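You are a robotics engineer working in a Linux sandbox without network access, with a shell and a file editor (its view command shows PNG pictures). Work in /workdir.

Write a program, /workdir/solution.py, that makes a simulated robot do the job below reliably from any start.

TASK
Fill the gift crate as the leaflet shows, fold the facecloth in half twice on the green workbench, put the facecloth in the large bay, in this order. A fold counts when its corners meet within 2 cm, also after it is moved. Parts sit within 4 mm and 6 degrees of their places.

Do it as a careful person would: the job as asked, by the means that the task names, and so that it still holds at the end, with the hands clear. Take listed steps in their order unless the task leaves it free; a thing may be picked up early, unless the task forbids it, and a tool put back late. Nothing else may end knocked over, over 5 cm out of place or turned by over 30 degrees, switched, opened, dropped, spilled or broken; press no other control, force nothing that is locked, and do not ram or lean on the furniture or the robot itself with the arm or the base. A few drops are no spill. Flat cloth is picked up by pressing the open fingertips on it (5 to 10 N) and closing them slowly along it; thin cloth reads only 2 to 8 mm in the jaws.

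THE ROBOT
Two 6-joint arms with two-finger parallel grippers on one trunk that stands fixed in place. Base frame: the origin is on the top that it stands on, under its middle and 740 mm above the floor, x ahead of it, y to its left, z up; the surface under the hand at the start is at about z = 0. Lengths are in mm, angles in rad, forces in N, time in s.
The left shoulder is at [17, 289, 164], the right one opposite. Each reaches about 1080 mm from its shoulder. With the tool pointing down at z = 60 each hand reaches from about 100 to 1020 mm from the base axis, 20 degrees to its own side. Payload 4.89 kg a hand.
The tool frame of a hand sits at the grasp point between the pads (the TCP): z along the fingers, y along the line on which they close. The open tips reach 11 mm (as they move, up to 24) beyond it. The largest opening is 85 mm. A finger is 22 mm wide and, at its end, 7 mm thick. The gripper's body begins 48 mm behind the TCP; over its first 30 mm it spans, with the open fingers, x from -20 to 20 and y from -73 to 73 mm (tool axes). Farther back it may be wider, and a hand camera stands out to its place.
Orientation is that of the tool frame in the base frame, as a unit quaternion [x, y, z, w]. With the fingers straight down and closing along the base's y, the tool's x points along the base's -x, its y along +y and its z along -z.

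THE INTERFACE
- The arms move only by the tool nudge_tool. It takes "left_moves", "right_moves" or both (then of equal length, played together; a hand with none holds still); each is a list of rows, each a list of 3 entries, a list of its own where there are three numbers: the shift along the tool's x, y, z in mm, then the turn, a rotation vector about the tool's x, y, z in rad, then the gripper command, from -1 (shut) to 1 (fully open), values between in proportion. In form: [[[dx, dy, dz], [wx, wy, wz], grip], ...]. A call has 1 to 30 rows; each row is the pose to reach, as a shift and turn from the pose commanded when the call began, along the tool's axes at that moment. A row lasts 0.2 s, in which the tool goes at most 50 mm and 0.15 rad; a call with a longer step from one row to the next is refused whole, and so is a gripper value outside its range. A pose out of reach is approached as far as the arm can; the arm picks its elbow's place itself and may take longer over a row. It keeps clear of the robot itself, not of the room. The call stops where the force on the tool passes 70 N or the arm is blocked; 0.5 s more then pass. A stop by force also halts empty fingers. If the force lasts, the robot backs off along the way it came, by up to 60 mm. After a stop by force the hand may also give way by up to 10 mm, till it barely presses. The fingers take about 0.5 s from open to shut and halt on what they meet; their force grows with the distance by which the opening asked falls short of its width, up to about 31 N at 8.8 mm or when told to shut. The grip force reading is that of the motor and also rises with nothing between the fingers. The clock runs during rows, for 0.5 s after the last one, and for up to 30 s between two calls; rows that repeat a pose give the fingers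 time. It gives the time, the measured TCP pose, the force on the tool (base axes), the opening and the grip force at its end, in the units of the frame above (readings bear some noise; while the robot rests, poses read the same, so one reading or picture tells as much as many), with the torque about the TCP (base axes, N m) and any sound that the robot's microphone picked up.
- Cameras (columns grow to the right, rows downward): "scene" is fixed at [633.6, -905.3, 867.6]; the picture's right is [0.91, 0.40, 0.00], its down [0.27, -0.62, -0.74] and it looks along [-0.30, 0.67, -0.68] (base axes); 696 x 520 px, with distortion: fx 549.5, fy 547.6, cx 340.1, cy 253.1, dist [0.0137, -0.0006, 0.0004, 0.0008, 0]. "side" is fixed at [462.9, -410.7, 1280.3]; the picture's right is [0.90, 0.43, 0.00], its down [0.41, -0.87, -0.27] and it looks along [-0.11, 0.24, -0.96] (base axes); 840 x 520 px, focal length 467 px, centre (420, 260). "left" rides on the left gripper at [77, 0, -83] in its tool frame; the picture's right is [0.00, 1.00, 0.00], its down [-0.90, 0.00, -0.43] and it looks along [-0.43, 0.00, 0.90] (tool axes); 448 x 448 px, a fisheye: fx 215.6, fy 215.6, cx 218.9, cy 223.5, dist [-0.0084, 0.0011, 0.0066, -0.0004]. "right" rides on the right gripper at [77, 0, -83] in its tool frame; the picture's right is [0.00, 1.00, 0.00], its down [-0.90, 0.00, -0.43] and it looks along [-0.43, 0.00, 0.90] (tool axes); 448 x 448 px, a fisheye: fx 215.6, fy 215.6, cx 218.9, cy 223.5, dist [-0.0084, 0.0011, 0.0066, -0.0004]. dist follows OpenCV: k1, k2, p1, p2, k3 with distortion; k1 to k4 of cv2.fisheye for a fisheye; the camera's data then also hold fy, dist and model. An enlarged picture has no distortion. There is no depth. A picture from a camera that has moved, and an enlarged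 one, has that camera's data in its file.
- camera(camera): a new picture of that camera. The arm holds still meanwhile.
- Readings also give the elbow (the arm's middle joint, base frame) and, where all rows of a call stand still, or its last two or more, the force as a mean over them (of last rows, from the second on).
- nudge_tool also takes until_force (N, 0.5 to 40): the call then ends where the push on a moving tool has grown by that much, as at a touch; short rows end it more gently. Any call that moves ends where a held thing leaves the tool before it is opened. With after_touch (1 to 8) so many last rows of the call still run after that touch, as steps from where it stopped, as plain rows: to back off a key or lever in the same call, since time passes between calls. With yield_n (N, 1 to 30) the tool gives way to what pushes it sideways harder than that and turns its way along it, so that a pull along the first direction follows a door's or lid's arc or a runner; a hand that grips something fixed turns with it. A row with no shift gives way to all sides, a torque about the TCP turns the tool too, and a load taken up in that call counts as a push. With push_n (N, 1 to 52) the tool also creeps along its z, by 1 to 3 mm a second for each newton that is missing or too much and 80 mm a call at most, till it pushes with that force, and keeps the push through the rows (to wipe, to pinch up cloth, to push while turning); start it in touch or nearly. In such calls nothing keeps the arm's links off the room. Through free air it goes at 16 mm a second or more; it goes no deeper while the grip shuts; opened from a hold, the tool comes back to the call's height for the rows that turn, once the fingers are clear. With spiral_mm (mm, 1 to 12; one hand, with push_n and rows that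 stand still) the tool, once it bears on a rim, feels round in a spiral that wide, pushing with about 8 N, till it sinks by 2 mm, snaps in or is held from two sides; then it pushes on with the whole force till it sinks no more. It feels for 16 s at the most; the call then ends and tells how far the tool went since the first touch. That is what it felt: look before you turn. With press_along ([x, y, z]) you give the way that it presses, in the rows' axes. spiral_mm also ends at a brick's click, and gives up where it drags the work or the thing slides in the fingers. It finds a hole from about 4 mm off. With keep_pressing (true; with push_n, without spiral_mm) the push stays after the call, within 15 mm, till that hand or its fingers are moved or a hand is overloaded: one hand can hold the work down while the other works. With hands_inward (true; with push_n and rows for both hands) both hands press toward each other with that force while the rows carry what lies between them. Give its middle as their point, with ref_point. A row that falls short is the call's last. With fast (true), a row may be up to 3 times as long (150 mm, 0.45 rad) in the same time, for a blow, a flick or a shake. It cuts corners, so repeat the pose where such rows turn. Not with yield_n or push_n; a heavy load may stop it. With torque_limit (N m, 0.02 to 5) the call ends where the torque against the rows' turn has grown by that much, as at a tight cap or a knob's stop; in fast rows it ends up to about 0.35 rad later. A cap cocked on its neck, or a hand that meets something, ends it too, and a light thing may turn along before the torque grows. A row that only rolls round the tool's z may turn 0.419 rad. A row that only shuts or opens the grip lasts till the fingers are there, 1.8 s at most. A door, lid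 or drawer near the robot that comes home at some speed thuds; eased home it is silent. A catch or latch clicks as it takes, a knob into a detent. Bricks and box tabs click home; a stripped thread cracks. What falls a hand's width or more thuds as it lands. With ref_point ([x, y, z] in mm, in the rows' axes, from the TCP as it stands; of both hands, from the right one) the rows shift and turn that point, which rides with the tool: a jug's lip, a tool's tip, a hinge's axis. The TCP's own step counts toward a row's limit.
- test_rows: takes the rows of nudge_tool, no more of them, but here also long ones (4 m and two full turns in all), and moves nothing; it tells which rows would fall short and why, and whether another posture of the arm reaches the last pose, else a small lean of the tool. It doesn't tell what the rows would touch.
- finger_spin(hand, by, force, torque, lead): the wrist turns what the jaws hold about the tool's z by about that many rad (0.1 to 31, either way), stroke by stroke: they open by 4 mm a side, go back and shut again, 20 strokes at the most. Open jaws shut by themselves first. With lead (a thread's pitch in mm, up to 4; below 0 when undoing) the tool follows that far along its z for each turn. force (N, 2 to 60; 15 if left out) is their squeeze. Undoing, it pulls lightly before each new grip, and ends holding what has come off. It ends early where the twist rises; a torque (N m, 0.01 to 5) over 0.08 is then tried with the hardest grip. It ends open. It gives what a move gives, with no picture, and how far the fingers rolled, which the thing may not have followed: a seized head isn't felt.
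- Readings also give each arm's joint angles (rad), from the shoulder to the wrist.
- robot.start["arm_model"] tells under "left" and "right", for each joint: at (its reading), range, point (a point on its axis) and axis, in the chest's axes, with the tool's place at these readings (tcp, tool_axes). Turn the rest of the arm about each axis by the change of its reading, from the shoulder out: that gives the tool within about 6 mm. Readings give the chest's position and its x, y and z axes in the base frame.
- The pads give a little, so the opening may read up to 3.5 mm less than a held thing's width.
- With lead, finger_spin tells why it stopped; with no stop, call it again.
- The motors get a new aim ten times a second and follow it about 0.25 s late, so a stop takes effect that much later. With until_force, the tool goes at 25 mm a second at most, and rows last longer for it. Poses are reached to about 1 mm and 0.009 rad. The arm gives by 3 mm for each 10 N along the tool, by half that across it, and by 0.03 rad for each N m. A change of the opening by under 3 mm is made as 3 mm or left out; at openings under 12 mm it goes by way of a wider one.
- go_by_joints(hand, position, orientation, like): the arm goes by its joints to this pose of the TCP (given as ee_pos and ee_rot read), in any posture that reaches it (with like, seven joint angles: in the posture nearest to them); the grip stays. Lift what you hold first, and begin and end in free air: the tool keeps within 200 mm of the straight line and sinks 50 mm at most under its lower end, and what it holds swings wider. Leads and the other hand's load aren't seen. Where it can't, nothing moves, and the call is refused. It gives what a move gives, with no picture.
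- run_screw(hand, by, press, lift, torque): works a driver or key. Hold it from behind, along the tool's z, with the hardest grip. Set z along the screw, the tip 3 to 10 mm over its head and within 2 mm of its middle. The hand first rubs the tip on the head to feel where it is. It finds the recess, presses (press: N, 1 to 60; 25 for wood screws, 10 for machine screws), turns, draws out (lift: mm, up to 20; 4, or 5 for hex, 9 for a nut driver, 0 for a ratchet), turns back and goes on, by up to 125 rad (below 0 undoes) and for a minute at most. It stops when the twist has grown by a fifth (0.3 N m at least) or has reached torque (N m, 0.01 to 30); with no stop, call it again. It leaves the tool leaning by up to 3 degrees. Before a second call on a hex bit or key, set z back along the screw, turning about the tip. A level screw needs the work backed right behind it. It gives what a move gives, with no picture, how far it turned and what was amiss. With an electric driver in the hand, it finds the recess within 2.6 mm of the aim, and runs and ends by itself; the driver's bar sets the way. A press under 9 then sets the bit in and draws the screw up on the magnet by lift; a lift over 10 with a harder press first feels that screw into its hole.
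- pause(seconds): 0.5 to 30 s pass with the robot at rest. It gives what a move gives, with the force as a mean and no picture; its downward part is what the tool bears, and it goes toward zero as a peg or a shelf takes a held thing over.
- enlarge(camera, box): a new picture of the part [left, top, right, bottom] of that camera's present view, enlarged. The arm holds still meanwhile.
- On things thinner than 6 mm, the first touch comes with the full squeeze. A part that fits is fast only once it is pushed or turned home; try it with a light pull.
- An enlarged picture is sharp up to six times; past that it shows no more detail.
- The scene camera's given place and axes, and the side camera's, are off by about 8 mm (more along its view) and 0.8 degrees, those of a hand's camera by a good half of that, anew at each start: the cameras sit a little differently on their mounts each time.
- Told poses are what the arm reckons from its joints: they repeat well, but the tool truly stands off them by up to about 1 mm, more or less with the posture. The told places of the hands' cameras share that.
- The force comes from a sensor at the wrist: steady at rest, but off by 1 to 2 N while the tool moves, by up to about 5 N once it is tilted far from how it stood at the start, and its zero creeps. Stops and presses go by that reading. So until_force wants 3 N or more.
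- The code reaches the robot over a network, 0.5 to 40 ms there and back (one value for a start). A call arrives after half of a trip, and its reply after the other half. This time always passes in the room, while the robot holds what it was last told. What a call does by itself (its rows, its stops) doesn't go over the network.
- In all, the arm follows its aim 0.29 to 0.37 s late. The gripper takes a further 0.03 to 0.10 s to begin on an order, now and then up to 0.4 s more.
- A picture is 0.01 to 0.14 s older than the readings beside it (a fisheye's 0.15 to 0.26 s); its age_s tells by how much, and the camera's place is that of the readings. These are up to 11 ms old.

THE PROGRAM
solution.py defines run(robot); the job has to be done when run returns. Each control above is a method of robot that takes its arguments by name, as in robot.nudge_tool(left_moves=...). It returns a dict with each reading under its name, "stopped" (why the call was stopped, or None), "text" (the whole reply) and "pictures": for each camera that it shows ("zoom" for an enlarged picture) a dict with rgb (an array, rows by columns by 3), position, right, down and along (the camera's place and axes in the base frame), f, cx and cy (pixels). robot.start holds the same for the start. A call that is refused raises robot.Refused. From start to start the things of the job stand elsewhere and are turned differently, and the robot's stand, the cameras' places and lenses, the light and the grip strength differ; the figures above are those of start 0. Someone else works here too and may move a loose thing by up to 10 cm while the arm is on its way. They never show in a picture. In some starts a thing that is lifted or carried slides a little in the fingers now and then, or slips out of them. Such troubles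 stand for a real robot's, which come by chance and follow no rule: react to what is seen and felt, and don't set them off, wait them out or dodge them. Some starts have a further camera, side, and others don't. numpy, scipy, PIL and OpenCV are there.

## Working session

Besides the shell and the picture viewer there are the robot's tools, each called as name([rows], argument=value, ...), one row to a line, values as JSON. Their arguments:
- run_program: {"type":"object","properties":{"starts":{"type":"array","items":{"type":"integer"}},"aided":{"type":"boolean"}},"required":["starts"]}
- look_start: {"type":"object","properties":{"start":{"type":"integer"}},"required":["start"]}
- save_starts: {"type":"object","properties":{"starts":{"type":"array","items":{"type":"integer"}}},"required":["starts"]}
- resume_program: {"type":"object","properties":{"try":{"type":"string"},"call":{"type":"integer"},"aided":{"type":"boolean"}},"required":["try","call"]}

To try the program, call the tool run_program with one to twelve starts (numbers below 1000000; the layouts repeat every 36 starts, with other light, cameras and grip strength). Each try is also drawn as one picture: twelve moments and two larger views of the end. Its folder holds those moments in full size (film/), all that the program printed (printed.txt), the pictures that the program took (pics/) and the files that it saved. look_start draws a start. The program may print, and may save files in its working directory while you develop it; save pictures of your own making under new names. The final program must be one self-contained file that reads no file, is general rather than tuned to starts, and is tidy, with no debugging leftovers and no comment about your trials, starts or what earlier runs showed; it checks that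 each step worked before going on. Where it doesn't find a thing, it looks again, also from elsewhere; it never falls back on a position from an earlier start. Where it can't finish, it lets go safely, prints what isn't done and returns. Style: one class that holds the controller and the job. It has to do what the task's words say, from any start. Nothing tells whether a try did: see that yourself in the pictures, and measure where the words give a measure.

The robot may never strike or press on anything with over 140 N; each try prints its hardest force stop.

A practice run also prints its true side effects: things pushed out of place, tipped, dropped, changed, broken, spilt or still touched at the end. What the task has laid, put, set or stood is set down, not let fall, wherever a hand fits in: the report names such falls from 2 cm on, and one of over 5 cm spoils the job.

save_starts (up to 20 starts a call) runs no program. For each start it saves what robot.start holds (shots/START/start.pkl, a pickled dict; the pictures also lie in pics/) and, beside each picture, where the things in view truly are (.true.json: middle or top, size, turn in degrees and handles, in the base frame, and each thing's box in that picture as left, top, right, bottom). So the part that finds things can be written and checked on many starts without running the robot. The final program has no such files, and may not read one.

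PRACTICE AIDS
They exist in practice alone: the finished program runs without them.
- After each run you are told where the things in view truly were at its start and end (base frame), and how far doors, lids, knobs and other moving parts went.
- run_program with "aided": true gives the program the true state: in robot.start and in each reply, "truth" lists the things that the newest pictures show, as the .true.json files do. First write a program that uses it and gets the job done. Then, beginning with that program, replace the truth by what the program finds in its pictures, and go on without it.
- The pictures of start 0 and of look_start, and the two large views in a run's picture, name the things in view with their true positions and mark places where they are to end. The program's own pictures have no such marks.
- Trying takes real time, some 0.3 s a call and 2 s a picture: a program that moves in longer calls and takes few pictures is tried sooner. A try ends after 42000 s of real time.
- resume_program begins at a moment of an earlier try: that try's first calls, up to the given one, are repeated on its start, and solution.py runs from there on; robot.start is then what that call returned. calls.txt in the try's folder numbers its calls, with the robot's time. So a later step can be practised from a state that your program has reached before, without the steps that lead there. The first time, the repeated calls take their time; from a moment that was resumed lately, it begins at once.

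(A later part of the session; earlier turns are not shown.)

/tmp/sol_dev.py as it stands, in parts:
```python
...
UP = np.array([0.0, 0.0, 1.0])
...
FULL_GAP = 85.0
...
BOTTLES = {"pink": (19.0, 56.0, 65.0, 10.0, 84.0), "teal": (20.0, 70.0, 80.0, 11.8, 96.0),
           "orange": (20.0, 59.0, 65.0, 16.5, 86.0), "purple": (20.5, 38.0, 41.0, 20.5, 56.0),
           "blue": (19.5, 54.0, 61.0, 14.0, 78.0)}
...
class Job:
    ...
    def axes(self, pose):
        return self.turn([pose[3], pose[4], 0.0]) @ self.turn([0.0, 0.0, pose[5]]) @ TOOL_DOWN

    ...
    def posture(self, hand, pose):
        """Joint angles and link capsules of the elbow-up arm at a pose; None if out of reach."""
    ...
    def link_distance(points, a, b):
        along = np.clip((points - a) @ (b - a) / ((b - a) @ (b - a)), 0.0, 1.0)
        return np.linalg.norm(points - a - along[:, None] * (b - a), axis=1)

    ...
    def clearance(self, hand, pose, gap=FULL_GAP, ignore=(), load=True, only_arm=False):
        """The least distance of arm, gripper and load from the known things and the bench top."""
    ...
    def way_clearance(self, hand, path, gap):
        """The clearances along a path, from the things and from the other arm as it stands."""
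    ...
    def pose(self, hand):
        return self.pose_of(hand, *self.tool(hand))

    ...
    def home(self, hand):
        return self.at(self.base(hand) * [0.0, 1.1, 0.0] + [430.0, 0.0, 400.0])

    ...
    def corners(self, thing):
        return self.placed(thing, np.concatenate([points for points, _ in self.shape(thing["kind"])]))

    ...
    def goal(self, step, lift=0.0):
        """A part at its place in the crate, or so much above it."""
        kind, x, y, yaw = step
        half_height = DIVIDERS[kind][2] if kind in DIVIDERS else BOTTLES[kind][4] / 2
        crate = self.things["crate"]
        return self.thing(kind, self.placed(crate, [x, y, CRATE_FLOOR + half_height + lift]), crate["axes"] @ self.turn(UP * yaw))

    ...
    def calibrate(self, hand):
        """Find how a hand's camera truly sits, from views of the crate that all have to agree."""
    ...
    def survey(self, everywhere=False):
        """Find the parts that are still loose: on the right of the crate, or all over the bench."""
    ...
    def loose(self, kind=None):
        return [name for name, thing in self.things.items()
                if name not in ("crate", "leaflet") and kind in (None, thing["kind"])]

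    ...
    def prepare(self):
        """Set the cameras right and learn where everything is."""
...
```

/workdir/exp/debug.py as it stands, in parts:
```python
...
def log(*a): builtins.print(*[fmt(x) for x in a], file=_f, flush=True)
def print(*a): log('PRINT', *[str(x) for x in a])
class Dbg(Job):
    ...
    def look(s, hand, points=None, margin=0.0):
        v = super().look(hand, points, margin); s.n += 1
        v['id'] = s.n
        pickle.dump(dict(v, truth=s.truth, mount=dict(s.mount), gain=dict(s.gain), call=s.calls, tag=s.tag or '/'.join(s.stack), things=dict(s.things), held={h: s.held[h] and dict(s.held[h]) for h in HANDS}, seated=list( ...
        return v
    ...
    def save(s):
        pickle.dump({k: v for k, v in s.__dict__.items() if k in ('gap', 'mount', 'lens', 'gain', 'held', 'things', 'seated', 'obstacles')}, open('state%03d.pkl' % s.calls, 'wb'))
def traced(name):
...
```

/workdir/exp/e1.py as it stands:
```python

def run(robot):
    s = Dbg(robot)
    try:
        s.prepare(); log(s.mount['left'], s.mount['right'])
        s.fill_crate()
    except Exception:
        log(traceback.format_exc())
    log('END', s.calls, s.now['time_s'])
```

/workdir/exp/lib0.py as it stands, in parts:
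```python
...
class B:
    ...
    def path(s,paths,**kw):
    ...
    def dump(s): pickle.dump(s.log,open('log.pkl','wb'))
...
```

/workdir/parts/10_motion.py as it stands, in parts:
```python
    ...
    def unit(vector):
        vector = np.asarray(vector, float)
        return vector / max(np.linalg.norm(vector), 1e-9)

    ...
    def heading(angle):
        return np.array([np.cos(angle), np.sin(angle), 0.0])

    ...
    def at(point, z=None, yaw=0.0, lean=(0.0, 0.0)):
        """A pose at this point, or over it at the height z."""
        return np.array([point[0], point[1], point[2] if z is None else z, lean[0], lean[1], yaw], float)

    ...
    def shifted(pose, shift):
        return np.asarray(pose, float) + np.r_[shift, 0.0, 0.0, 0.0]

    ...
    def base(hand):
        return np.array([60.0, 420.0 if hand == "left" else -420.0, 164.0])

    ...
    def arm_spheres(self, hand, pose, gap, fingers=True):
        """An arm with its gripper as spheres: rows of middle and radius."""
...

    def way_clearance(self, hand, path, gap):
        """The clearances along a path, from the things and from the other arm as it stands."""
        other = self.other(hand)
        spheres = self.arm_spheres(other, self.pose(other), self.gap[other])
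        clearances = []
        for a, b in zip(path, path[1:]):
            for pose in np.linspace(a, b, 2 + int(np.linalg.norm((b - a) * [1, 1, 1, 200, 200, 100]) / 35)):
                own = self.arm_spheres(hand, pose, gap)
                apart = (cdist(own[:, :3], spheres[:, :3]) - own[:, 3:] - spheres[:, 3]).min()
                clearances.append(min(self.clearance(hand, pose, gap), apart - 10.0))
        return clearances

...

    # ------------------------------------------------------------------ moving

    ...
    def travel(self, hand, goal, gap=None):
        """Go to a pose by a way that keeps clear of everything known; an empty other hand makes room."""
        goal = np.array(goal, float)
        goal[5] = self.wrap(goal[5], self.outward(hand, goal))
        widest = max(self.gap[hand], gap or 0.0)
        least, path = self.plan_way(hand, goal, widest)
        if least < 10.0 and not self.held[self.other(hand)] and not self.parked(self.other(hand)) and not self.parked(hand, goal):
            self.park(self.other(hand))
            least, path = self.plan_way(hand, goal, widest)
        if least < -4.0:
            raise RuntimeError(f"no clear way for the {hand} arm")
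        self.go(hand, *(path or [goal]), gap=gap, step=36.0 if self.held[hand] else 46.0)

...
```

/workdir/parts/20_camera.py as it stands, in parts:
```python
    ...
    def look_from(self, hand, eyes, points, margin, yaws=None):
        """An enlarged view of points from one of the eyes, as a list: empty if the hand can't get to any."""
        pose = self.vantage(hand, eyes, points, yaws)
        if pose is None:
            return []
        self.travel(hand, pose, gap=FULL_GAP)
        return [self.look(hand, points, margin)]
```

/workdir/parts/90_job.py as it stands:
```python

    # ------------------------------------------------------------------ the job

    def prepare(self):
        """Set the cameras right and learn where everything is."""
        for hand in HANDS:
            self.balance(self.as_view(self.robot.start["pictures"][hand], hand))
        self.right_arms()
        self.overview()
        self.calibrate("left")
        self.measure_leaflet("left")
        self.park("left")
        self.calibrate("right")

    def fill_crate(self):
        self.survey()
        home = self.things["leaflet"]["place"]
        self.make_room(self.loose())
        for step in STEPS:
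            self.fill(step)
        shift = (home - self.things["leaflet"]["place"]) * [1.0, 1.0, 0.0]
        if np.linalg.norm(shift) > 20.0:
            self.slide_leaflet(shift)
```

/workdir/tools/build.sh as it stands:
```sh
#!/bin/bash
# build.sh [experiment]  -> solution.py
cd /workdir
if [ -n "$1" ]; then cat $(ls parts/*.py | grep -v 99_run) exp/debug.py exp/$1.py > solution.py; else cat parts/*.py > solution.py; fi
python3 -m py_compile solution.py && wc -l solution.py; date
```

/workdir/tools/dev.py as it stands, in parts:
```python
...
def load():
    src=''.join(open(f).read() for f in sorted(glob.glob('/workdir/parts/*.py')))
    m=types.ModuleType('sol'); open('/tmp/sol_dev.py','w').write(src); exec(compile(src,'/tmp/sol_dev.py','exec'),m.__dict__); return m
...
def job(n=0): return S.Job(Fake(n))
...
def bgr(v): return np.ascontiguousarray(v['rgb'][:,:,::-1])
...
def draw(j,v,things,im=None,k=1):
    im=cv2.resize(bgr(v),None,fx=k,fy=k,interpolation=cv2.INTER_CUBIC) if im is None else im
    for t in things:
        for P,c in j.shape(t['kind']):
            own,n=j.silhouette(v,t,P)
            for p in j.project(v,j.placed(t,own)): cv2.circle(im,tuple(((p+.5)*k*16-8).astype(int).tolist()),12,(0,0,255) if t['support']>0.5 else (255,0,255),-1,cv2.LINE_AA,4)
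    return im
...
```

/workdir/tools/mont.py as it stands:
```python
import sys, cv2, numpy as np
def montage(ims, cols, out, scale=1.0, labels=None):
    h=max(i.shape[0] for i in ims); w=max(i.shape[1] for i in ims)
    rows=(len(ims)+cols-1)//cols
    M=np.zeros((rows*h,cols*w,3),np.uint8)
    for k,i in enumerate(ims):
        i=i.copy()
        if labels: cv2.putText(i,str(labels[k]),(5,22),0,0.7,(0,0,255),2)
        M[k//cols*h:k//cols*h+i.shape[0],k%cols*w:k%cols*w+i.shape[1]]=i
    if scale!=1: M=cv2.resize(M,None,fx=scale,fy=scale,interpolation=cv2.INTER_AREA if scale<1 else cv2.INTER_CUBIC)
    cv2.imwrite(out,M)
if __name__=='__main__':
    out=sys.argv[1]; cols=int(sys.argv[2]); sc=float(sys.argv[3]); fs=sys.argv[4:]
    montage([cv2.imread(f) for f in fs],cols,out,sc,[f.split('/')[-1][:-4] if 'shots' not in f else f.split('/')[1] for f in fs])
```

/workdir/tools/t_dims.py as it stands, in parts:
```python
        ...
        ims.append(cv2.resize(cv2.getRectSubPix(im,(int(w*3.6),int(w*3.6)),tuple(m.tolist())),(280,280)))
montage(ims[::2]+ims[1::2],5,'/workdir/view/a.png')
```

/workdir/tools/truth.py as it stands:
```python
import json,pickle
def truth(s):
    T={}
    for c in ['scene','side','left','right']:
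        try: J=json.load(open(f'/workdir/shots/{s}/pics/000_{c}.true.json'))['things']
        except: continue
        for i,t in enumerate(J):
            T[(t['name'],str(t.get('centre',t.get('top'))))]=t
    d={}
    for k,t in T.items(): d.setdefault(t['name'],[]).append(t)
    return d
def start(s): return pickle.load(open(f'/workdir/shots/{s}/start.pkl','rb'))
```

```bash
cd /workdir; cat runs/009_start0/log.txt | cut -c1-260; echo ------; cat runs/009_start4/log.txt | cut -c1-260 | head -150
```

```text
> overview call 0 t 0.0
   note v1 crate crate@[517.3, -43.6, -5.0] z[0.0, 0.001, 1.0] yaw-0.6 sup0.76 TRUE [515.0, -50.0, 20.0] yaw 90.0 tilt 0
   note v1 leaflet leaflet@[219.3, -86.3, -0.8] z[-0.002, -0.001, 1.0] yaw-9.9 sup0.67 TRUE [212.0, -105.0, 133.0] yaw 80.0 tilt 0
> calibrate call 3 t 3.1 left
   note v6 crate crate@[514.3, -50.1, -5.0] z[0.0, 0.001, 1.0] yaw-0.6 sup0.92 TRUE [515.0, -50.0, 20.0] yaw 90.0 tilt 0
> measure_leaflet call 14 t 24.4 left
   note v7 leaflet leaflet@[205.8, -105.5, -5.5] z[-0.011, 0.003, 1.0] yaw-10.7 sup0.78 TRUE [212.0, -105.0, 133.0] yaw 80.0 tilt 0
> calibrate call 17 t 30.4 right
Traceback (most recent call last):
  File "solution.py", line 1432, in run
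    s.prepare(); log(s.mount['left'], s.mount['right'])
    ~~~~~~~~~^^
  File "solution.py", line 1360, in prepare
    self.calibrate("right")
    ~~~~~~~~~~~~~~^^^^^^^^^
  File "solution.py", line 1421, in g
    r = f(s, *a, **k)
  File "solution.py", line 853, in calibrate
    views += self.look_from(hand, eyes, self.rim(), 25.0, [side * yaw, side * yaw * 0.8])
             ~~~~~~~~~~~~~~^^^^^^^^^^^^^^^^^^^^^^^^^^^^^^^^^^^^^^^^^^^^^^^^^^^^^^^^^^^^^^
  File "solution.py", line 473, in look_from
    self.travel(hand, pose, gap=FULL_GAP)
    ~~~~~~~~~~~^^^^^^^^^^^^^^^^^^^^^^^^^^
  File "solution.py", line 340, in travel
    raise RuntimeError(f"no clear way for the {hand} arm")
RuntimeError: no clear way for the right arm

END 19 32.6
------
> overview call 0 t 0.0
   note v1 crate crate@[540.4, 59.3, -0.0] z[0.001, 0.001, 1.0] yaw-1.2 sup0.97 TRUE [554.0, 58.0, 20.0] yaw 89.0 tilt 0
   note v1 leaflet leaflet@[221.9, 39.6, 5.4] z[-0.008, 0.003, 1.0] yaw-7.8 sup0.90
> calibrate call 3 t 2.9 left
   note v6 crate crate@[555.1, 56.6, -0.0] z[0.001, 0.001, 1.0] yaw-1.2 sup0.82 TRUE [554.0, 58.0, 20.0] yaw 89.0 tilt 0
> measure_leaflet call 14 t 24.6 left
   note v7 leaflet leaflet@[230.3, 35.0, 5.8] z[-0.023, 0.006, 1.0] yaw-7.5 sup0.98
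> calibrate call 17 t 30.8 right
   note v12 crate crate@[553.6, 57.0, -0.0] z[0.001, 0.001, 1.0] yaw-2.0 sup0.95 TRUE [554.0, 58.0, 20.0] yaw 89.0 tilt 0
[-5.25, 6.85, -0.62, -0.0, 0.01, 0.0] [-3.59, -3.2, -1.64, 0.01, -0.01, 0.0]
> survey call 28 t 48.8
   note v15 pink 0 pink@[517.5, -402.7, 41.8] z[0.004, 0.015, 1.0] yaw-1.8 sup0.82 TRUE [519.0, -402.0, 42.0] yaw 133.0 tilt 0
   note v15 teal 1 teal@[664.0, -304.2, 56.9] z[0.005, 0.026, 1.0] yaw8.1 sup0.68 TRUE [665.0, -301.0, 56.0] yaw 161.0 tilt 0
   note v15 orange 2 orange@[648.3, -415.1, 45.5] z[-0.002, 0.011, 1.0] yaw-1.9 sup0.64 TRUE [649.0, -413.0, 43.0] yaw -71.0 tilt 0
   note v15 purple 3 purple@[315.2, -282.7, 28.3] z[-0.023, -0.014, 1.0] yaw7.0 sup0.80 TRUE [316.0, -283.0, 28.0] yaw 38.0 tilt 0
   note v15 blue 4 blue@[599.6, -263.0, 45.0] z[-0.002, 0.021, 1.0] yaw-10.4 sup0.83 TRUE [600.0, -260.0, 47.0] yaw 180.0 tilt 0
   note v15 long 5 long@[551.1, -133.8, 18.2] z[0.01, 0.007, 1.0] yaw179.8 sup0.72 TRUE [550.0, -133.0, 26.0] yaw 180.0 tilt 0
   note v15 short 6 short@[451.3, -191.2, 26.5] z[0.024, 0.002, 1.0] yaw90.0 sup0.77 TRUE [451.0, -190.0, 26.0] yaw 90.0 tilt 0
   note v15 short 7 short@[517.3, -192.2, 22.5] z[-0.019, 0.021, 1.0] yaw88.8 sup0.70 TRUE [517.0, -190.0, 26.0] yaw 90.0 tilt 0
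   note v15 short 8 short@[650.1, -192.7, 19.7] z[-0.001, 0.016, 1.0] yaw90.5 sup0.59 TRUE [649.0, -190.0, 26.0] yaw 90.0 tilt 0
   note v15 short 9 short@[584.0, -193.0, 18.5] z[-0.066, 0.01, 0.998] yaw87.9 sup0.70 TRUE [583.0, -190.0, 26.0] yaw 90.0 tilt 0
> make_room call 34 t 56.9 ..
> fill call 34 t 56.9 ['long', -72.0, 0.0, 1.57]
  > pick call 34 t 56.9 long
    > make_room call 34 t 56.9 ['long 5']
     note v16 long 5 long@[547.8, -133.8, 18.7] z[0.022, 0.007, 1.0] yaw179.6 sup0.70 TRUE [550.0, -133.0, 26.0] yaw 180.0 tilt 0
     note v17 long 5 long@[548.8, -133.9, 19.0] z[0.036, 0.005, 0.999] yaw179.6 sup0.77 TRUE [550.0, -133.0, 26.0] yaw 180.0 tilt 0
    > take call 38 t 78.0 right long@[548.8, -133.9, 19.0] z[0.036, 0.005, 0.999] yaw179.6 sup0.77 .. [549.55, -133.78, 38.96, -0.01, 0.04, -0.01]
    = right
  > seat call 44 t 87.2 right ['long', -72.0, 0.0, 1.57] 1
     note v19 crate crate@[554.0, 56.5, 0.5] z[-0.001, 0.002, 1.0] yaw-1.9 sup0.95 TRUE [554.0, 58.0, 20.0] yaw 89.0 tilt 0
     carried v19 long@[481.5, 58.9, 104.8] z[-0.003, -0.046, 0.999] yaw-92.4 sup0.63 moved [-0.3, -0.78, 6.16] gap 3.9 TRUE [482.0, 61.0, 106.0] yaw -92.0 tilt 2
     note v21 crate crate@[554.1, 56.3, 1.0] z[-0.001, 0.001, 1.0] yaw-1.9 sup0.88 TRUE [554.0, 58.0, 20.0] yaw 89.0 tilt 0
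     carried v21 long@[482.0, 59.7, 63.2] z[-0.008, 0.001, 1.0] yaw-92.5 sup0.70 moved [0.49, 0.29, 0.55] gap 3.9 TRUE [482.0, 61.0, 64.0] yaw -92.0 tilt 0
    > lower call 59 t 104.3 right ['long', -72.0, 0.0, 1.57] 1 0
       STOP 60 stopped in row 9 (right hand): the force on the tool changed by as much as was asked; the  [482.4, 59.3, 68.2, -0.03, 0.01, 1.55] [-0.3, 0.0, 0.5]
      = False
     note v23 crate crate@[553.9, 56.4, 0.4] z[-0.001, 0.002, 1.0] yaw-1.9 sup0.93 TRUE [554.0, 58.0, 20.0] yaw 88.0 tilt 0
     carried v23 long@[482.0, 58.6, 66.7] z[-0.001, -0.008, 1.0] yaw-91.8 sup0.68 moved [-0.5, -0.04, -0.33] gap 3.9 TRUE [482.0, 60.0, 67.0] yaw -92.0 tilt 0
     note v25 crate crate@[554.0, 56.4, 0.5] z[-0.001, 0.001, 1.0] yaw-1.9 sup0.90 TRUE [554.0, 58.0, 20.0] yaw 88.0 tilt 0
     carried v25 long@[482.0, 59.4, 62.6] z[-0.003, 0.002, 1.0] yaw-91.8 sup0.68 moved [0.18, 0.15, 0.7] gap 3.9 TRUE [482.0, 61.0, 63.0] yaw -91.0 tilt 0
    > lower call 74 t 116.7 right ['long', -72.0, 0.0, 1.57] 1 1
       STOP 75 stopped in row 9 (right hand): the force on the tool changed by as much as was asked; the  [482.6, 59.1, 66.9, -0.05, -0.0, 1.55] [0.4, 0.1, -0.8]
      = True
  > in_place call 79 t 144.1 right ['long', -72.0, 0.0, 1.57]
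     note v27 crate crate@[553.4, 50.8, 0.9] z[-0.002, 0.003, 1.0] yaw-4.0 sup0.97 TRUE [553.0, 52.0, 20.0] yaw 86.0 tilt 0
    = True
   note v27 crate crate@[553.4, 50.8, 0.9] z[-0.002, 0.003, 1.0] yaw-4.0 sup0.97 TRUE [553.0, 52.0, 20.0] yaw 86.0 tilt 0
> fill call 81 t 144.1 ['short', -97.0, -75.0, 0.0]
  > pick call 81 t 144.1 short
    > make_room call 81 t 144.1 ['short 6']
     note v28 short 6 short@[450.6, -193.8, 26.4] z[0.023, -0.002, 1.0] yaw89.7 sup0.87 TRUE [451.0, -190.0, 26.0] yaw 90.0 tilt 0
     note v29 short 6 short@[451.0, -193.0, 27.2] z[-0.001, -0.048, 0.999] yaw89.7 sup0.97 TRUE [451.0, -190.0, 26.0] yaw 90.0 tilt 0
    > take call 85 t 147.4 right short@[451.0, -193.0, 27.2] z[-0.001, -0.048, 0.999] yaw89.7 sup0.97 .. [451.03, -193.93, 47.17, 0.05, -0.0, 1.57]
    = right
  > seat call 91 t 156.5 right ['short', -97.0, -75.0, 0.0] 0
     note v31 crate crate@[553.5, 50.9, 0.3] z[0.0, 0.004, 1.0] yaw-4.0 sup0.94 TRUE [553.0, 52.0, 20.0] yaw 86.0 tilt 0
     carried v31 short@[454.7, -18.7, 99.0] z[0.042, 0.061, 0.997] yaw-3.2 sup0.64 moved [2.98, -1.28, -0.25] gap 3.9 TRUE [454.0, -17.0, 98.0] yaw -4.0 tilt 3
     note v33 crate crate@[553.7, 50.7, 0.4] z[0.001, 0.003, 1.0] yaw-4.0 sup0.96 TRUE [553.0, 52.0, 20.0] yaw 86.0 tilt 0
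     carried v33 short@[452.4, -17.0, 62.5] z[-0.02, -0.06, 0.998] yaw-5.7 sup0.61 moved [0.84, -0.28, -0.21] gap 3.9 TRUE [451.0, -15.0, 61.0] yaw -4.0 tilt 3
     note v35 crate crate@[553.8, 50.6, 0.1] z[0.001, 0.003, 1.0] yaw-4.0 sup0.95 TRUE [553.0, 52.0, 20.0] yaw 86.0 tilt 0
     carried v35 short@[451.5, -17.9, 62.7] z[-0.003, -0.008, 1.0] yaw-5.1 sup0.65 moved [-0.51, -0.45, -0.73] gap 3.9 TRUE [450.0, -16.0, 62.0] yaw -3.0 tilt 1
    > lower call 114 t 178.1 right ['short', -97.0, -75.0, 0.0] 0 0
       STOP 115 stopped in row 8 (right hand): the force on the tool changed by as much as was asked; the  [448.4, -15.6, 77.6, -0.02, -0.03, -0.02] [-0.4, 0.1, 0.0]
      = False
     note v37 crate crate@[554.0, 50.8, 0.4] z[0.001, 0.002, 1.0] yaw-4.0 sup0.96 TRUE [553.0, 52.0, 20.0] yaw 86.0 tilt 0
     carried v37 short@[452.7, -15.9, 66.9] z[-0.007, 0.036, 0.999] yaw-1.7 sup0.67 moved [0.77, 1.17, 0.78] gap 3.9 TRUE [451.0, -15.0, 66.0] yaw -1.0 tilt 1
     note v39 crate crate@[553.7, 50.8, -0.1] z[0.001, 0.002, 1.0] yaw-3.9 sup0.95 TRUE [553.0, 52.0, 20.0] yaw 86.0 tilt 0
     carried v39 short@[452.1, -17.6, 62.4] z[-0.01, -0.014, 1.0] yaw-3.5 sup0.65 moved [-0.6, 0.05, 0.25] gap 3.9 TRUE [451.0, -17.0, 61.0] yaw -4.0 tilt 2
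    > lower call 129 t 190.1 right ['short', -97.0, -75.0, 0.0] 0 1
       STOP 131 stopped in row 13 (right hand): the force on the tool changed by as much as was asked; the [448.5, -16.2, 45.3, -0.0, -0.02, -0.07] [-0.3, 0.0, 0.3]
      = True
  > in_place call 133 t 199.8 right ['short', -97.0, -75.0, 0.0]
     note v41 crate crate@[553.5, 50.5, 0.3] z[0.003, 0.002, 1.0] yaw-4.0 sup0.94 TRUE [553.0, 52.0, 20.0] yaw 86.0 tilt 0
    = True
   note v41 crate crate@[553.5, 50.5, 0.3] z[0.003, 0.002, 1.0] yaw-4.0 sup0.94 TRUE [553.0, 52.0, 20.0] yaw 86.0 tilt 0
> fill call 135 t 199.8 ['short', -97.0, -25.0, 0.0]
  > pick call 135 t 199.8 short
    > make_room call 135 t 199.8 ['short 7']
     note v42 short 7 short@[517.7, -192.4, 24.2] z[-0.018, 0.017, 1.0] yaw89.6 sup0.89 TRUE [517.0, -190.0, 26.0] yaw 90.0 tilt 0
     note v43 short 7 short@[517.8, -191.8, 25.8] z[-0.026, -0.015, 1.0] yaw89.5 sup0.97 TRUE [517.0, -190.0, 26.0] yaw 90.0 tilt 0
    > take call 139 t 205.5 right short@[517.8, -191.8, 25.8] z[-0.026, -0.015, 1.0] yaw89.5 sup0.97 .. [517.25, -192.15, 45.84, 0.02, -0.03, 1.56]
    = right
  > seat call 145 t 214.7 right ['short', -97.0, -25.0, 0.0] 0
     note v45 crate crate@[552.9, 50.5, -1.2] z[0.004, 0.003, 1.0] yaw-4.0 sup0.94 TRUE [553.0, 52.0, 20.0] yaw 86.0 tilt 0
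     carried v45 short@[456.8, 32.1, 99.9] z[0.017, 0.017, 1.0] yaw-2.6 sup0.57 moved [2.06, -0.42, 1.22] gap 3.9 TRUE [456.0, 32.0, 99.0] yaw -4.0 tilt 1
     note v47 crate crate@[553.1, 50.5, 0.2] z[0.002, 0.002, 1.0] yaw-4.0 sup0.96 TRUE [553.0, 52.0, 20.0] yaw 86.0 tilt 0
     carried v47 short@[454.8, 31.4, 61.0] z[-0.013, -0.026, 1.0] yaw-6.3 sup0.59 moved [-0.33, -0.7, -0.63] gap 3.9 TRUE [454.0, 33.0, 60.0] yaw -6.0 tilt 1
     note v49 crate crate@[552.4, 51.4, 0.7] z[0.003, 0.002, 1.0] yaw-4.0 sup0.95 TRUE [553.0, 52.0, 20.0] yaw 86.0 tilt 0
     carried v49 short@[454.0, 33.5, 64.1] z[-0.045, 0.005, 0.999] yaw-2.0 sup0.50 moved [-0.34, 1.03, 1.03] gap 3.9 TRUE [453.0, 34.0, 63.0] yaw -4.0 tilt 1
     note v51 crate crate@[553.2, 50.6, -0.2] z[0.002, 0.003, 1.0] yaw-4.0 sup0.95 TRUE [553.0, 52.0, 20.0] yaw 86.0 tilt 0
     carried v51 short@[454.4, 33.6, 63.2] z[0.01, 0.014, 1.0] yaw-3.2 sup0.60 moved [0.31, 0.33, 0.06] gap 3.9 TRUE [454.0, 34.0, 61.0] yaw -6.0 tilt 3
     note v53 crate crate@[553.4, 50.7, 0.1] z[0.002, 0.002, 1.0] yaw-4.0 sup0.95 TRUE [553.0, 52.0, 20.0] yaw 86.0 tilt 0
     carried v53 short@[455.1, 32.5, 62.6] z[0.019, -0.0, 1.0] yaw-2.8 sup0.59 moved [0.38, 0.03, 0.75] gap 3.9 TRUE [454.0, 32.0, 60.0] yaw -6.0 tilt 2
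    > lower call 184 t 246.4 right ['short', -97.0, -25.0, 0.0] 0 0
       STOP 185 stopped in row 6 (right hand): the force on the tool changed by as much as was asked; the  [453.3, 32.6, 76.2, 0.0, 0.02, -0.14] [-0.2, 0.5, 0.6]
      = False
     note v55 crate crate@[553.6, 50.7, 0.3] z[0.001, 0.002, 1.0] yaw-4.0 sup0.95 TRUE [553.0, 52.0, 20.0] yaw 86.0 tilt 0
     carried v55 short@[455.0, 31.3, 64.2] z[0.037, -0.002, 0.999] yaw-8.1 sup0.61 moved [0.26, -1.2, -1.87] gap 3.9 TRUE [454.0, 32.0, 64.0] yaw -8.0 tilt 2
     note v57 crate crate@[553.3, 50.4, 0.3] z[0.001, 0.001, 1.0] yaw-4.0 sup0.96 TRUE [553.0, 52.0, 20.0] yaw 86.0 tilt 0
     carried v57 short@[454.4, 33.7, 64.3] z[-0.036, -0.004, 0.999] yaw-1.4 sup0.61 moved [-0.11, 0.44, 1.84] gap 3.9 TRUE [453.0, 34.0, 62.0] yaw -4.0 tilt 0
     note v59 crate crate@[553.3, 50.8, 0.1] z[0.002, 0.001, 1.0] yaw-4.0 sup0.95 TRUE [553.0, 52.0, 20.0] yaw 86.0 tilt 0
     carried v59 short@[455.4, 33.1, 62.7] z[0.016, 0.0, 1.0] yaw-3.4 sup0.60 moved [0.2, 0.61, 0.34] gap 3.9 TRUE [454.0, 33.0, 60.0] yaw -6.0 tilt 2
    > lower call 207 t 263.6 right ['short', -97.0, -25.0, 0.0] 0 1
       STOP 208 stopped in row 5 (right hand): the force on the tool changed by as much as was asked; the  [453.6, 33.3, 75.9, -0.0, 0.01, -0.12] [-0.9, -0.3, 0.2]
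       STOP 209 stopped in row 3 (right hand): it sank and bears again, or is held from two sides; the com [453.0, 33.0, 42.1, -0.01, 0.01, -0.09] [0.3, 0.1, 1.0]
       STOP 210 stopped in row 3 (right hand): the force on the tool changed by as much as was asked; the  [453.0, 33.1, 42.0, -0.01, 0.01, -0.09] [-0.8, 0.5, 0.7]
      = True
  > in_place call 212 t 278.2 right ['short', -97.0, -25.0, 0.0]
     note v61 crate crate@[552.3, 49.9, 0.1] z[0.003, 0.002, 1.0] yaw-4.0 sup0.94 TRUE [552.0, 52.0, 20.0] yaw 86.0 tilt 0
    = True
   note v61 crate crate@[552.3, 49.9, 0.1] z[0.003, 0.002, 1.0] yaw-4.0 sup0.94 TRUE [552.0, 52.0, 20.0] yaw 86.0 tilt 0
> fill call 214 t 278.2 ['short', -97.0, 25.0, 0.0]
  > pick call 214 t 278.2 short
    > make_room call 214 t 278.2 ['short 9']
     note v62 short 9 short@[584.7, -192.8, 20.8] z[-0.031, 0.009, 0.999] yaw89.5 sup0.91 TRUE [583.0, -191.0, 26.0] yaw 90.0 tilt 0
     note v63 short 9 short@[584.1, -192.0, 25.0] z[-0.027, -0.024, 0.999] yaw89.4 sup0.86 TRUE [583.0, -191.0, 26.0] yaw 90.0 tilt 0
    > take call 218 t 284.7 right short@[584.1, -192.0, 25.0] z[-0.027, -0.024, 0.999] yaw89.4 sup0.86 .. [583.55, -192.47, 44.94, 0.02, -0.03, 1.56]
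    = right
  > seat call 224 t 293.7 right ['short', -97.0, 25.0, 0.0] 0
     note v65 crate crate@[552.8, 49.5, 0.8] z[-0.001, 0.004, 1.0] yaw-4.0 sup0.96 TRUE [552.0, 52.0, 20.0] yaw 86.0 tilt 0
     carried v65 short@[460.2, 81.3, 100.7] z[0.033, 0.023, 0.999] yaw-3.4 sup0.53 moved [2.09, -0.76, 2.6] gap 3.9 TRUE [459.0, 82.0, 99.0] yaw -4.0 tilt 2
     note v67 crate crate@[552.6, 50.1, 0.4] z[0.002, 0.002, 1.0] yaw-4.0 sup0.96 TRUE [552.0, 52.0, 20.0] yaw 86.0 tilt 0
     carried v67 short@[457.8, 82.1, 61.7] z[-0.007, -0.01, 1.0] yaw-3.8 sup0.53 moved [0.11, 0.26, -0.33] gap 3.9 TRUE [457.0, 83.0, 60.0] yaw -4.0 tilt 1
    > lower call 239 t 308.4 right ['short', -97.0, 25.0, 0.0] 0 0
       STOP 241 stopped in row 13 (right hand): the force on the tool changed by as much as was asked; the [455.3, 82.3, 41.4, 0.01, -0.03, -0.08] [-0.1, 0.4, 0.5]
      = True
  > in_place call 243 t 317.6 right ['short', -97.0, 25.0, 0.0]
     note v69 crate crate@[552.2, 49.8, 0.4] z[0.002, 0.002, 1.0] yaw-4.0 sup0.95 TRUE [552.0, 52.0, 20.0] yaw 86.0 tilt 0
    = True
   note v69 crate crate@[552.2, 49.8, 0.4] z[0.002, 0.002, 1.0] yaw-4.0 sup0.95 TRUE [552.0, 52.0, 20.0] yaw 86.0 tilt 0
> fill call 245 t 317.6 ['short', -97.0, 75.0, 0.0]
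  > pick call 245 t 317.6 short
    > make_room call 245 t 317.6 ['short 8']
     note v70 short 8 short@[650.9, -192.3, 21.5] z[0.002, 0.004, 1.0] yaw89.4 sup0.95 TRUE [650.0, -191.0, 26.0] yaw 90.0 tilt 0
     note v71 short 8 short@[649.7, -192.5, 23.5] z[0.015, -0.002, 1.0] yaw89.5 sup0.68 TRUE [650.0, -191.0, 26.0] yaw 90.0 tilt 0
    > take call 249 t 324.1 right short@[649.7, -192.5, 23.5] z[0.015, -0.002, 1.0] yaw89.5 sup0.68 .. [650.03, -192.56, 43.52, 0.0, 0.02, -1.58]
    = right
  > seat call 255 t 332.9 right ['short', -97.0, 75.0, 0.0] 1
     note v73 crate crate@[552.2, 50.1, -0.5] z[0.004, 0.001, 1.0] yaw-4.0 sup0.95 TRUE [552.0, 52.0, 20.0] yaw 86.0 tilt 0
     carried v73 short@[458.4, 130.7, 97.2] z[-0.032, 0.022, 0.999] yaw176.9 sup0.66 moved [-1.27, -0.33, -0.36] gap 3.9 TRUE [458.0, 131.0, 96.0] yaw 176.0 tilt 1
     note v75 crate crate@[551.9, 50.0, 0.3] z[0.004, 0.001, 1.0] yaw-4.0 sup0.95 TRUE [552.0, 52.0, 20.0] yaw 86.0 tilt 0
     carried v75 short@[460.9, 130.9, 60.9] z[0.014, -0.013, 1.0] yaw174.7 sup0.63 moved [-0.1, -0.46, -0.74] gap 3.9 TRUE [460.0, 132.0, 61.0] yaw 176.0 tilt 1
     note v77 crate crate@[551.8, 49.9, 1.0] z[0.004, 0.002, 1.0] yaw-4.1 sup0.94 TRUE [552.0, 52.0, 20.0] yaw 86.0 tilt 0
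     carried v77 short@[461.6, 131.8, 62.7] z[0.008, -0.004, 1.0] yaw176.6 sup0.62 moved [0.25, 0.03, 0.67] gap 3.9 TRUE [461.0, 133.0, 62.0] yaw 177.0 tilt 0
    > lower call 278 t 353.9 right ['short', -97.0, 75.0, 0.0] 1 0
       STOP 279 stopped in row 8 (right hand): the force on the tool changed by as much as was asked; the  [462.7, 133.0, 75.7, 0.0, 0.01, -0.06] [-1.0, 0.4, 1.0]
      = False
     note v79 crate crate@[552.0, 50.0, 0.6] z[0.004, 0.002, 1.0] yaw-4.1 sup0.94 TRUE [552.0, 52.0, 20.0] yaw 86.0 tilt 0
     carried v79 short@[460.7, 132.8, 67.5] z[-0.032, -0.002, 0.999] yaw178.1 sup0.65 moved [-0.42, 0.36, 0.06] gap 3.9 TRUE [460.0, 133.0, 67.0] yaw 177.0 tilt 0
```

View /workdir/runs/009_start4/film.png

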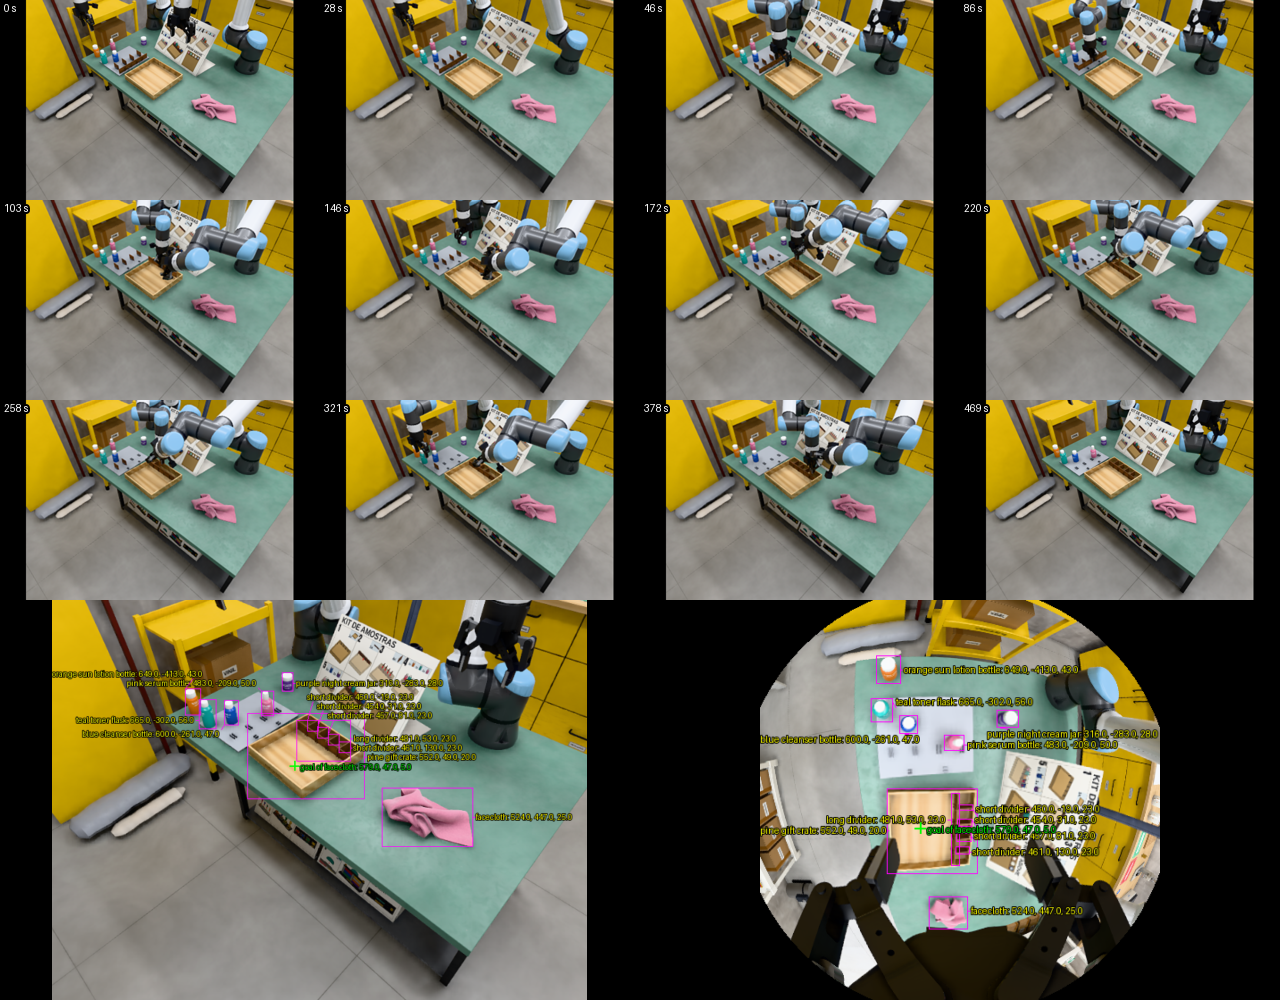

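```bash
cd /workdir && cat runs/009_start4/log.txt | cut -c1-220 | tail -n +160; sed -n 55,80p runs/009_start4/calls.txt | cut -c1-250
```

```text
     note v85 crate crate@[552.0, 49.4, 0.0] z[0.004, 0.003, 1.0] yaw-4.1 sup0.96 TRUE [552.0, 51.0, 20.0] yaw 86.0 tilt 0
     carried v85 short@[460.3, 131.4, 62.1] z[-0.013, -0.001, 1.0] yaw176.2 sup0.55 moved [0.54, -0.2, -0.44] gap 3.9 TRUE [459.0, 132.0, 62.0] yaw 176.0 tilt 1
    > lower call 310 t 389.3 right ['short', -97.0, 75.0, 0.0] 1 2
       STOP 311 stopped in row 9 (right hand): the force on the tool changed by as much as was asked; the  [460.7, 132.0, 73.5, 0.0, -0.09, -0.08] [-0.5, -0.3, 0.3]
       STOP 313 stopped in row 2 (right hand): the force on the tool changed by as much as was asked; the  [461.9, 129.8, 41.3, 0.01, -0.1, -0.08] [0.4, 1.5, 1.6]
      = True
  > in_place call 315 t 415.9 right ['short', -97.0, 75.0, 0.0]
     note v87 crate crate@[551.6, 46.9, 0.7] z[0.005, 0.002, 1.0] yaw-4.6 sup0.95 TRUE [552.0, 49.0, 20.0] yaw 86.0 tilt 0
    = True
   note v87 crate crate@[551.6, 46.9, 0.7] z[0.005, 0.002, 1.0] yaw-4.6 sup0.95 TRUE [552.0, 49.0, 20.0] yaw 86.0 tilt 0
> fill call 317 t 415.9 ['pink', -97.0, -100.0, 0.0]
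  > pick call 317 t 415.9 pink
    > make_room call 317 t 415.9 ['pink 0']
     note v88 pink 0 pink@[518.5, -403.7, 39.6] z[0.014, 0.008, 1.0] yaw-1.5 sup0.96 TRUE [519.0, -402.0, 42.0] yaw 133.0 tilt 0
     note v89 pink 0 pink@[518.2, -403.2, 35.4] z[0.027, -0.005, 1.0] yaw-4.5 sup0.87 TRUE [519.0, -402.0, 42.0] yaw 133.0 tilt 0
    > take call 321 t 421.3 right pink@[518.2, -403.2, 35.4] z[0.027, -0.005, 1.0] yaw-4.5 sup0.87 .. [519.49, -403.37, 84.34, 0.0, 0.03, -0.47]
    = right
  > seat call 327 t 430.2 right ['pink', -97.0, -100.0, 0.0] 1
     STOP 329 stopped in row 12 (right hand): the held thing left the tool; the commanded pose is now th [471.6, -163.3, 210.5, -0.01, 0.01, 0.84] [0.1, 0.8, -0.6]
SOUND 329 heard: thud
PRINT Trying again: the right arm was stopped: stopped in row 12 (right hand): the held thing left the tool; the commanded pose is now the measured one
  > pick call 329 t 435.1 pink
    > survey call 329 t 435.1
PRINT Trying again: no clear way for the right arm
  > pick call 335 t 448.5 pink
    > survey call 335 t 448.5
PRINT Trying again: no clear way for the right arm
  > pick call 339 t 453.5 pink
    > survey call 339 t 453.5
PRINT Trying again: no clear way for the right arm
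  > pick call 343 t 458.5 pink
    > survey call 343 t 458.5
PRINT Trying again: no clear way for the right arm
  > pick call 347 t 463.7 pink
    > survey call 347 t 463.7
PRINT Trying again: no clear way for the right arm
Traceback (most recent call last):
  File "solution.py", line 1433, in run
    s.fill_crate()
    ~~~~~~~~~~~~^^
  File "solution.py", line 1367, in fill_crate
    self.fill(step)
    ~~~~~~~~~^^^^^^
  File "solution.py", line 1421, in g
    r = f(s, *a, **k)
  File "solution.py", line 1232, in fill
    raise RuntimeError(f"the {NAMES[step[0]]} is not in its place")
RuntimeError: the pink bottle is not in its place

END 351 468.8
55 101.1 s enlarge
56 101.2 s enlarge
57 102.5 s nudge_tool
58 103.4 s nudge_tool
59 104.3 s nudge_tool
60 106.6 s nudge_tool
61 107.7 s nudge_tool
62 107.7 s enlarge
63 107.7 s enlarge
64 109.0 s nudge_tool
65 109.9 s nudge_tool
66 110.8 s nudge_tool
67 111.8 s nudge_tool
68 112.7 s nudge_tool
69 113.6 s nudge_tool
70 113.6 s enlarge
71 113.7 s enlarge
72 114.9 s nudge_tool
73 115.8 s nudge_tool
74 116.7 s nudge_tool
75 119.1 s nudge_tool
76 138.4 s nudge_tool
77 139.3 s nudge_tool
78 142.2 s nudge_tool
79 144.1 s nudge_tool
80 144.2 s enlarge
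```

```bash
cd /workdir
cd tools && cat > vv.py <<'E'
from dev import *
# vv.py run ncols scale ids...   draws the views with the things known at that time
run='/workdir/runs/'+sys.argv[1]; s=int(run.split('start')[1].split('_')[0]); j=job(s%36 if s>=40 else s); ims=[]
for i in sys.argv[4:]:
    v=pickle.load(open(run+'/v%03d.pkl'%int(i),'rb')); j.mount=v['mount']
    th=[t for n,t in v['things'].items()]
    h=v['held'][v['camera']]
    if h: th.append(dict(h,place=v['tool'][0]+v['tool'][1]@h['place'],axes=v['tool'][1]@h['axes']))
    im=draw(j,v,th) if not i.startswith('0') else bgr(v)
    cv2.putText(im,i+' '+v['camera']+' '+v['tag'].split('/')[-1],(3,16),0,.55,(0,0,255),2); ims.append(im)
montage(ims,int(sys.argv[2]),'/workdir/view/a.png',float(sys.argv[3])); print(ims[0].shape)
E
python3 vv.py 009_start4 3 0.75 020 021 034 035 088 089
```

```text
(448, 448, 3)
```

View /workdir/view/a.png

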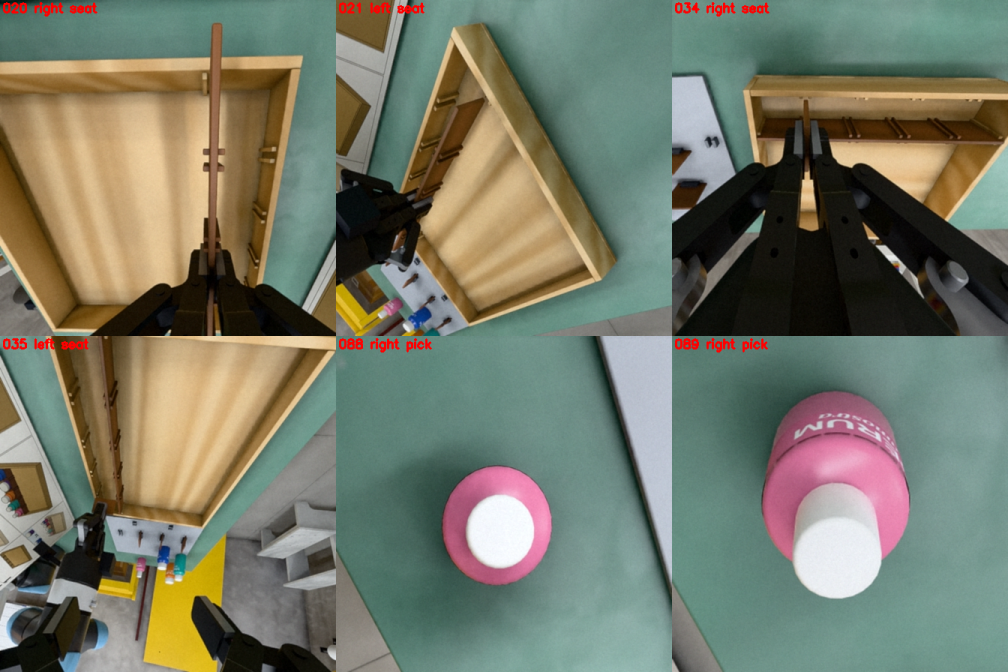

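```bash
cd /workdir/tools && cat > t_way.py <<'E'
from dev import *
from scipy.spatial.transform import Rotation
def setpose(j,h,p): j.now[h+'_ee_pos']=p[:3]; j.now[h+'_ee_rot']=Rotation.from_matrix(j.axes(p)).as_quat()
j=job(0); j.__dict__.update(pickle.load(open('../runs/009_start0/state017.pkl','rb')))
setpose(j,'left',j.home('left'))
def go(h,*path,**k): setpose(j,h,path[-1]); print('go',h,path[-1])
j.go=go; j.look=lambda *a:None
o=j.plan_way
def pw(h,g,gap):
    r=o(h,g,gap); print('plan',j.pose(h),g,round(r[0]),[round(j.clearance(h,p)) for p in (j.pose(h),g)])
    if r[0]<0: print(np.round(j.way_clearance(h,[j.pose(h)]+r[1],gap)), [round(j.link_distance(j.obstacles['leaflet'],a,b).min()-r) for a,b,r in j.posture(h,g)['links']])
    return r
j.plan_way=pw
try: j.calibrate('right')
except Exception as e: print(e)
E
python3 t_way.py
```

```text
plan [ 369.1 -298.5  307.     0.    -0.     0. ] [ 560.74 -213.46  380.74    0.      0.     -0.16] 22 [32, 22]
go right [ 560.74 -213.46  380.74    0.      0.     -0.16]
plan [ 560.74 -213.46  380.74    0.     -0.     -0.16] [598.47 136.2  340.74   0.     0.     1.4 ] -1000 [22, 15]
[   22.    26.    28.    31.    32.    33.    33.    33.    32.    30.    28.    23.    17. -1000. -1000.    11.    15.] [15, 81, 169, 227, 405, 411, 405, 403]
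no clear way for the right arm
```

```bash
cd /workdir && python3 - <<'E'
p='parts/10_motion.py'; s=open(p).read()
a=s.index("    def way_clearance"); b=s.index("    # ------------------------------------------------------------------ moving")
s=s[:a]+'''    def way_clearance(self, hand, path, gap, floor=-np.inf):
        """The least clearance along a path, from the things and from the other arm; it ends early under the floor."""
        other, least = self.other(hand), np.inf
        spheres = self.arm_spheres(other, self.pose(other), self.gap[other])
        for a, b in zip(path, path[1:]):
            for pose in np.linspace(a, b, 2 + int(np.linalg.norm((b - a) * [1, 1, 1, 200, 200, 100]) / 30))[1:]:
                own = self.arm_spheres(hand, pose, gap)
                apart = (cdist(own[:, :3], spheres[:, :3]) - own[:, 3:] - spheres[:, 3]).min()
                least = min(least, self.clearance(hand, pose, gap), apart - 10.0)
                if least <= floor:
                    return least
        return least

    def ways(self, hand, here, goal):
        """Paths from one pose to another: up, across and down at first, then by ever other detours."""
        top = max(here[2], goal[2])
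        for pull, rise in sorted(itertools.product((0.0, 70.0, 140.0, -80.0), (0.0, 30.0, 70.0, 130.0, 210.0, 300.0)),
                                 key=lambda way: abs(way[0]) + way[1]):
            ends = [self.at(pose, min(top + rise, max(top, 480.0)), pose[5], pose[3:5]) for pose in (here, goal)]
            middle = (ends[0] + ends[1]) / 2
            middle = self.shifted(middle, pull * self.unit((self.base(hand) - middle[:3]) * [1, 1, 0]))
            if min(here[2], goal[2]) > 230.0 and not pull and not rise:
                yield [here, goal]
            yield [here, ends[0], middle, ends[1], goal]
        chance = np.random.default_rng(0)
        for spread in np.linspace(60.0, 220.0, 250):
            vias = [self.shifted(pose, chance.uniform(-spread, spread, 3) + 60.0 * UP) for pose in (here, goal)]
            yield [here, *(self.at(via, max(via[2], 160.0), via[5], via[3:5]) for via in vias), goal]

    def plan_way(self, hand, goal, gap):
        """The first of the ways that keeps clear, or else the clearest, and its clearance."""
        here, best = self.pose(hand), (-np.inf, [goal])
        wanted = min(28.0, self.clearance(hand, here, gap), self.way_clearance(hand, [goal, goal], gap)) - 4.0
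        for number, path in enumerate(self.ways(hand, here, goal)):
            least = self.way_clearance(hand, path, gap, best[0] + 1.0)
            if least > best[0] + 1.0:
                best = (least, [pose for before, pose in zip(path, path[1:]) if np.abs(pose - before).max() > 1e-6] or [goal])
            if best[0] >= wanted or (number >= 24 and best[0] > 12.0):
                break
        return best

'''+s[b:]
s=s.replace("self.go(hand, *(path or [goal]), gap=gap","self.go(hand, *path, gap=gap")
open(p,'w').write(s)
p='parts/20_camera.py'; s=open(p).read()
s=s.replace("""        self.travel(hand, pose, gap=FULL_GAP)
        return [self.look(hand, points, margin)]""","""        try:
            self.travel(hand, pose, gap=FULL_GAP)
        except RuntimeError:
            return []
        return [self.look(hand, points, margin)]""")
open(p,'w').write(s)
p='exp/debug.py'; s=open(p).read()
s=s.replace("seated=list(s.seated))","seated=list(s.seated), now={k: x for k, x in s.now.items() if k not in ('pictures', 'truth')})")
s=s.replace("pickle.dump({k: v for k, v in s.__dict__.items() if k in ('gap', 'mount', 'lens', 'gain', 'held', 'things', 'seated', 'obstacles')}","pickle.dump({k: ({a: x for a, x in v.items() if a not in ('pictures', 'truth')} if k == 'now' else v) for k, v in s.__dict__.items() if k not in ('robot', 'n', 'calls', 'truth', 'tag', 'depth', 'stack')}")
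open(p,'w').write(s)
E
cd tools; sed -i 's/^    if r\[0\]<0.*$//' t_way.py; python3 t_way.py | grep plan; cd ..
cat > exp/e2.py <<'E'

def run(robot):
    s = Dbg(robot)
    try:
        s.prepare(); s.survey()
        for name in s.loose():
            t = s.things[name]
            if t['kind'] in BOTTLES:
                s.tag = t['kind']
                for angles in ((0.0, 0.4, -0.4), (-1.57, -1.2, -2.0)):
                    eyes = [t['place'] + 230 * s.heading(a) + UP * z for z in (60, 110, 160) for a in angles]
                    log(name, len(s.look_from('right', eyes, s.corners(t), 8.0)))
    except Exception:
        log(traceback.format_exc())
    log('END', s.calls, s.now['time_s'])
E
tools/build.sh e2
```

```text
plan [ 369.1 -298.5  307.     0.    -0.     0. ] [ 560.74 -213.46  380.74    0.      0.     -0.16] 22 [32, 22]
plan [ 560.74 -213.46  380.74    0.     -0.     -0.16] [598.47 136.2  340.74   0.     0.     1.4 ] 15 [22, 15]
plan [598.47 136.2  340.74   0.    -0.     1.4 ] [459.19 -30.57 180.74   0.     0.     2.9 ] 15 [15, 60]
plan [459.19 -30.57 180.74   0.    -0.     2.9 ] [553.34  -8.14 170.74   0.     0.     1.2 ] 35 [60, 35]
plan [553.34  -8.14 170.74   0.    -0.     1.2 ] [591.57 -57.3  175.74   0.     0.    -0.08] 23 [35, 23]
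plan [591.57 -57.3  175.74   0.    -0.    -0.08] [ 551.48 -162.79  290.74    0.      0.     -1.2 ] 25 [23, 31]
1455 solution.py
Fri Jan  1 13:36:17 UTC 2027
```

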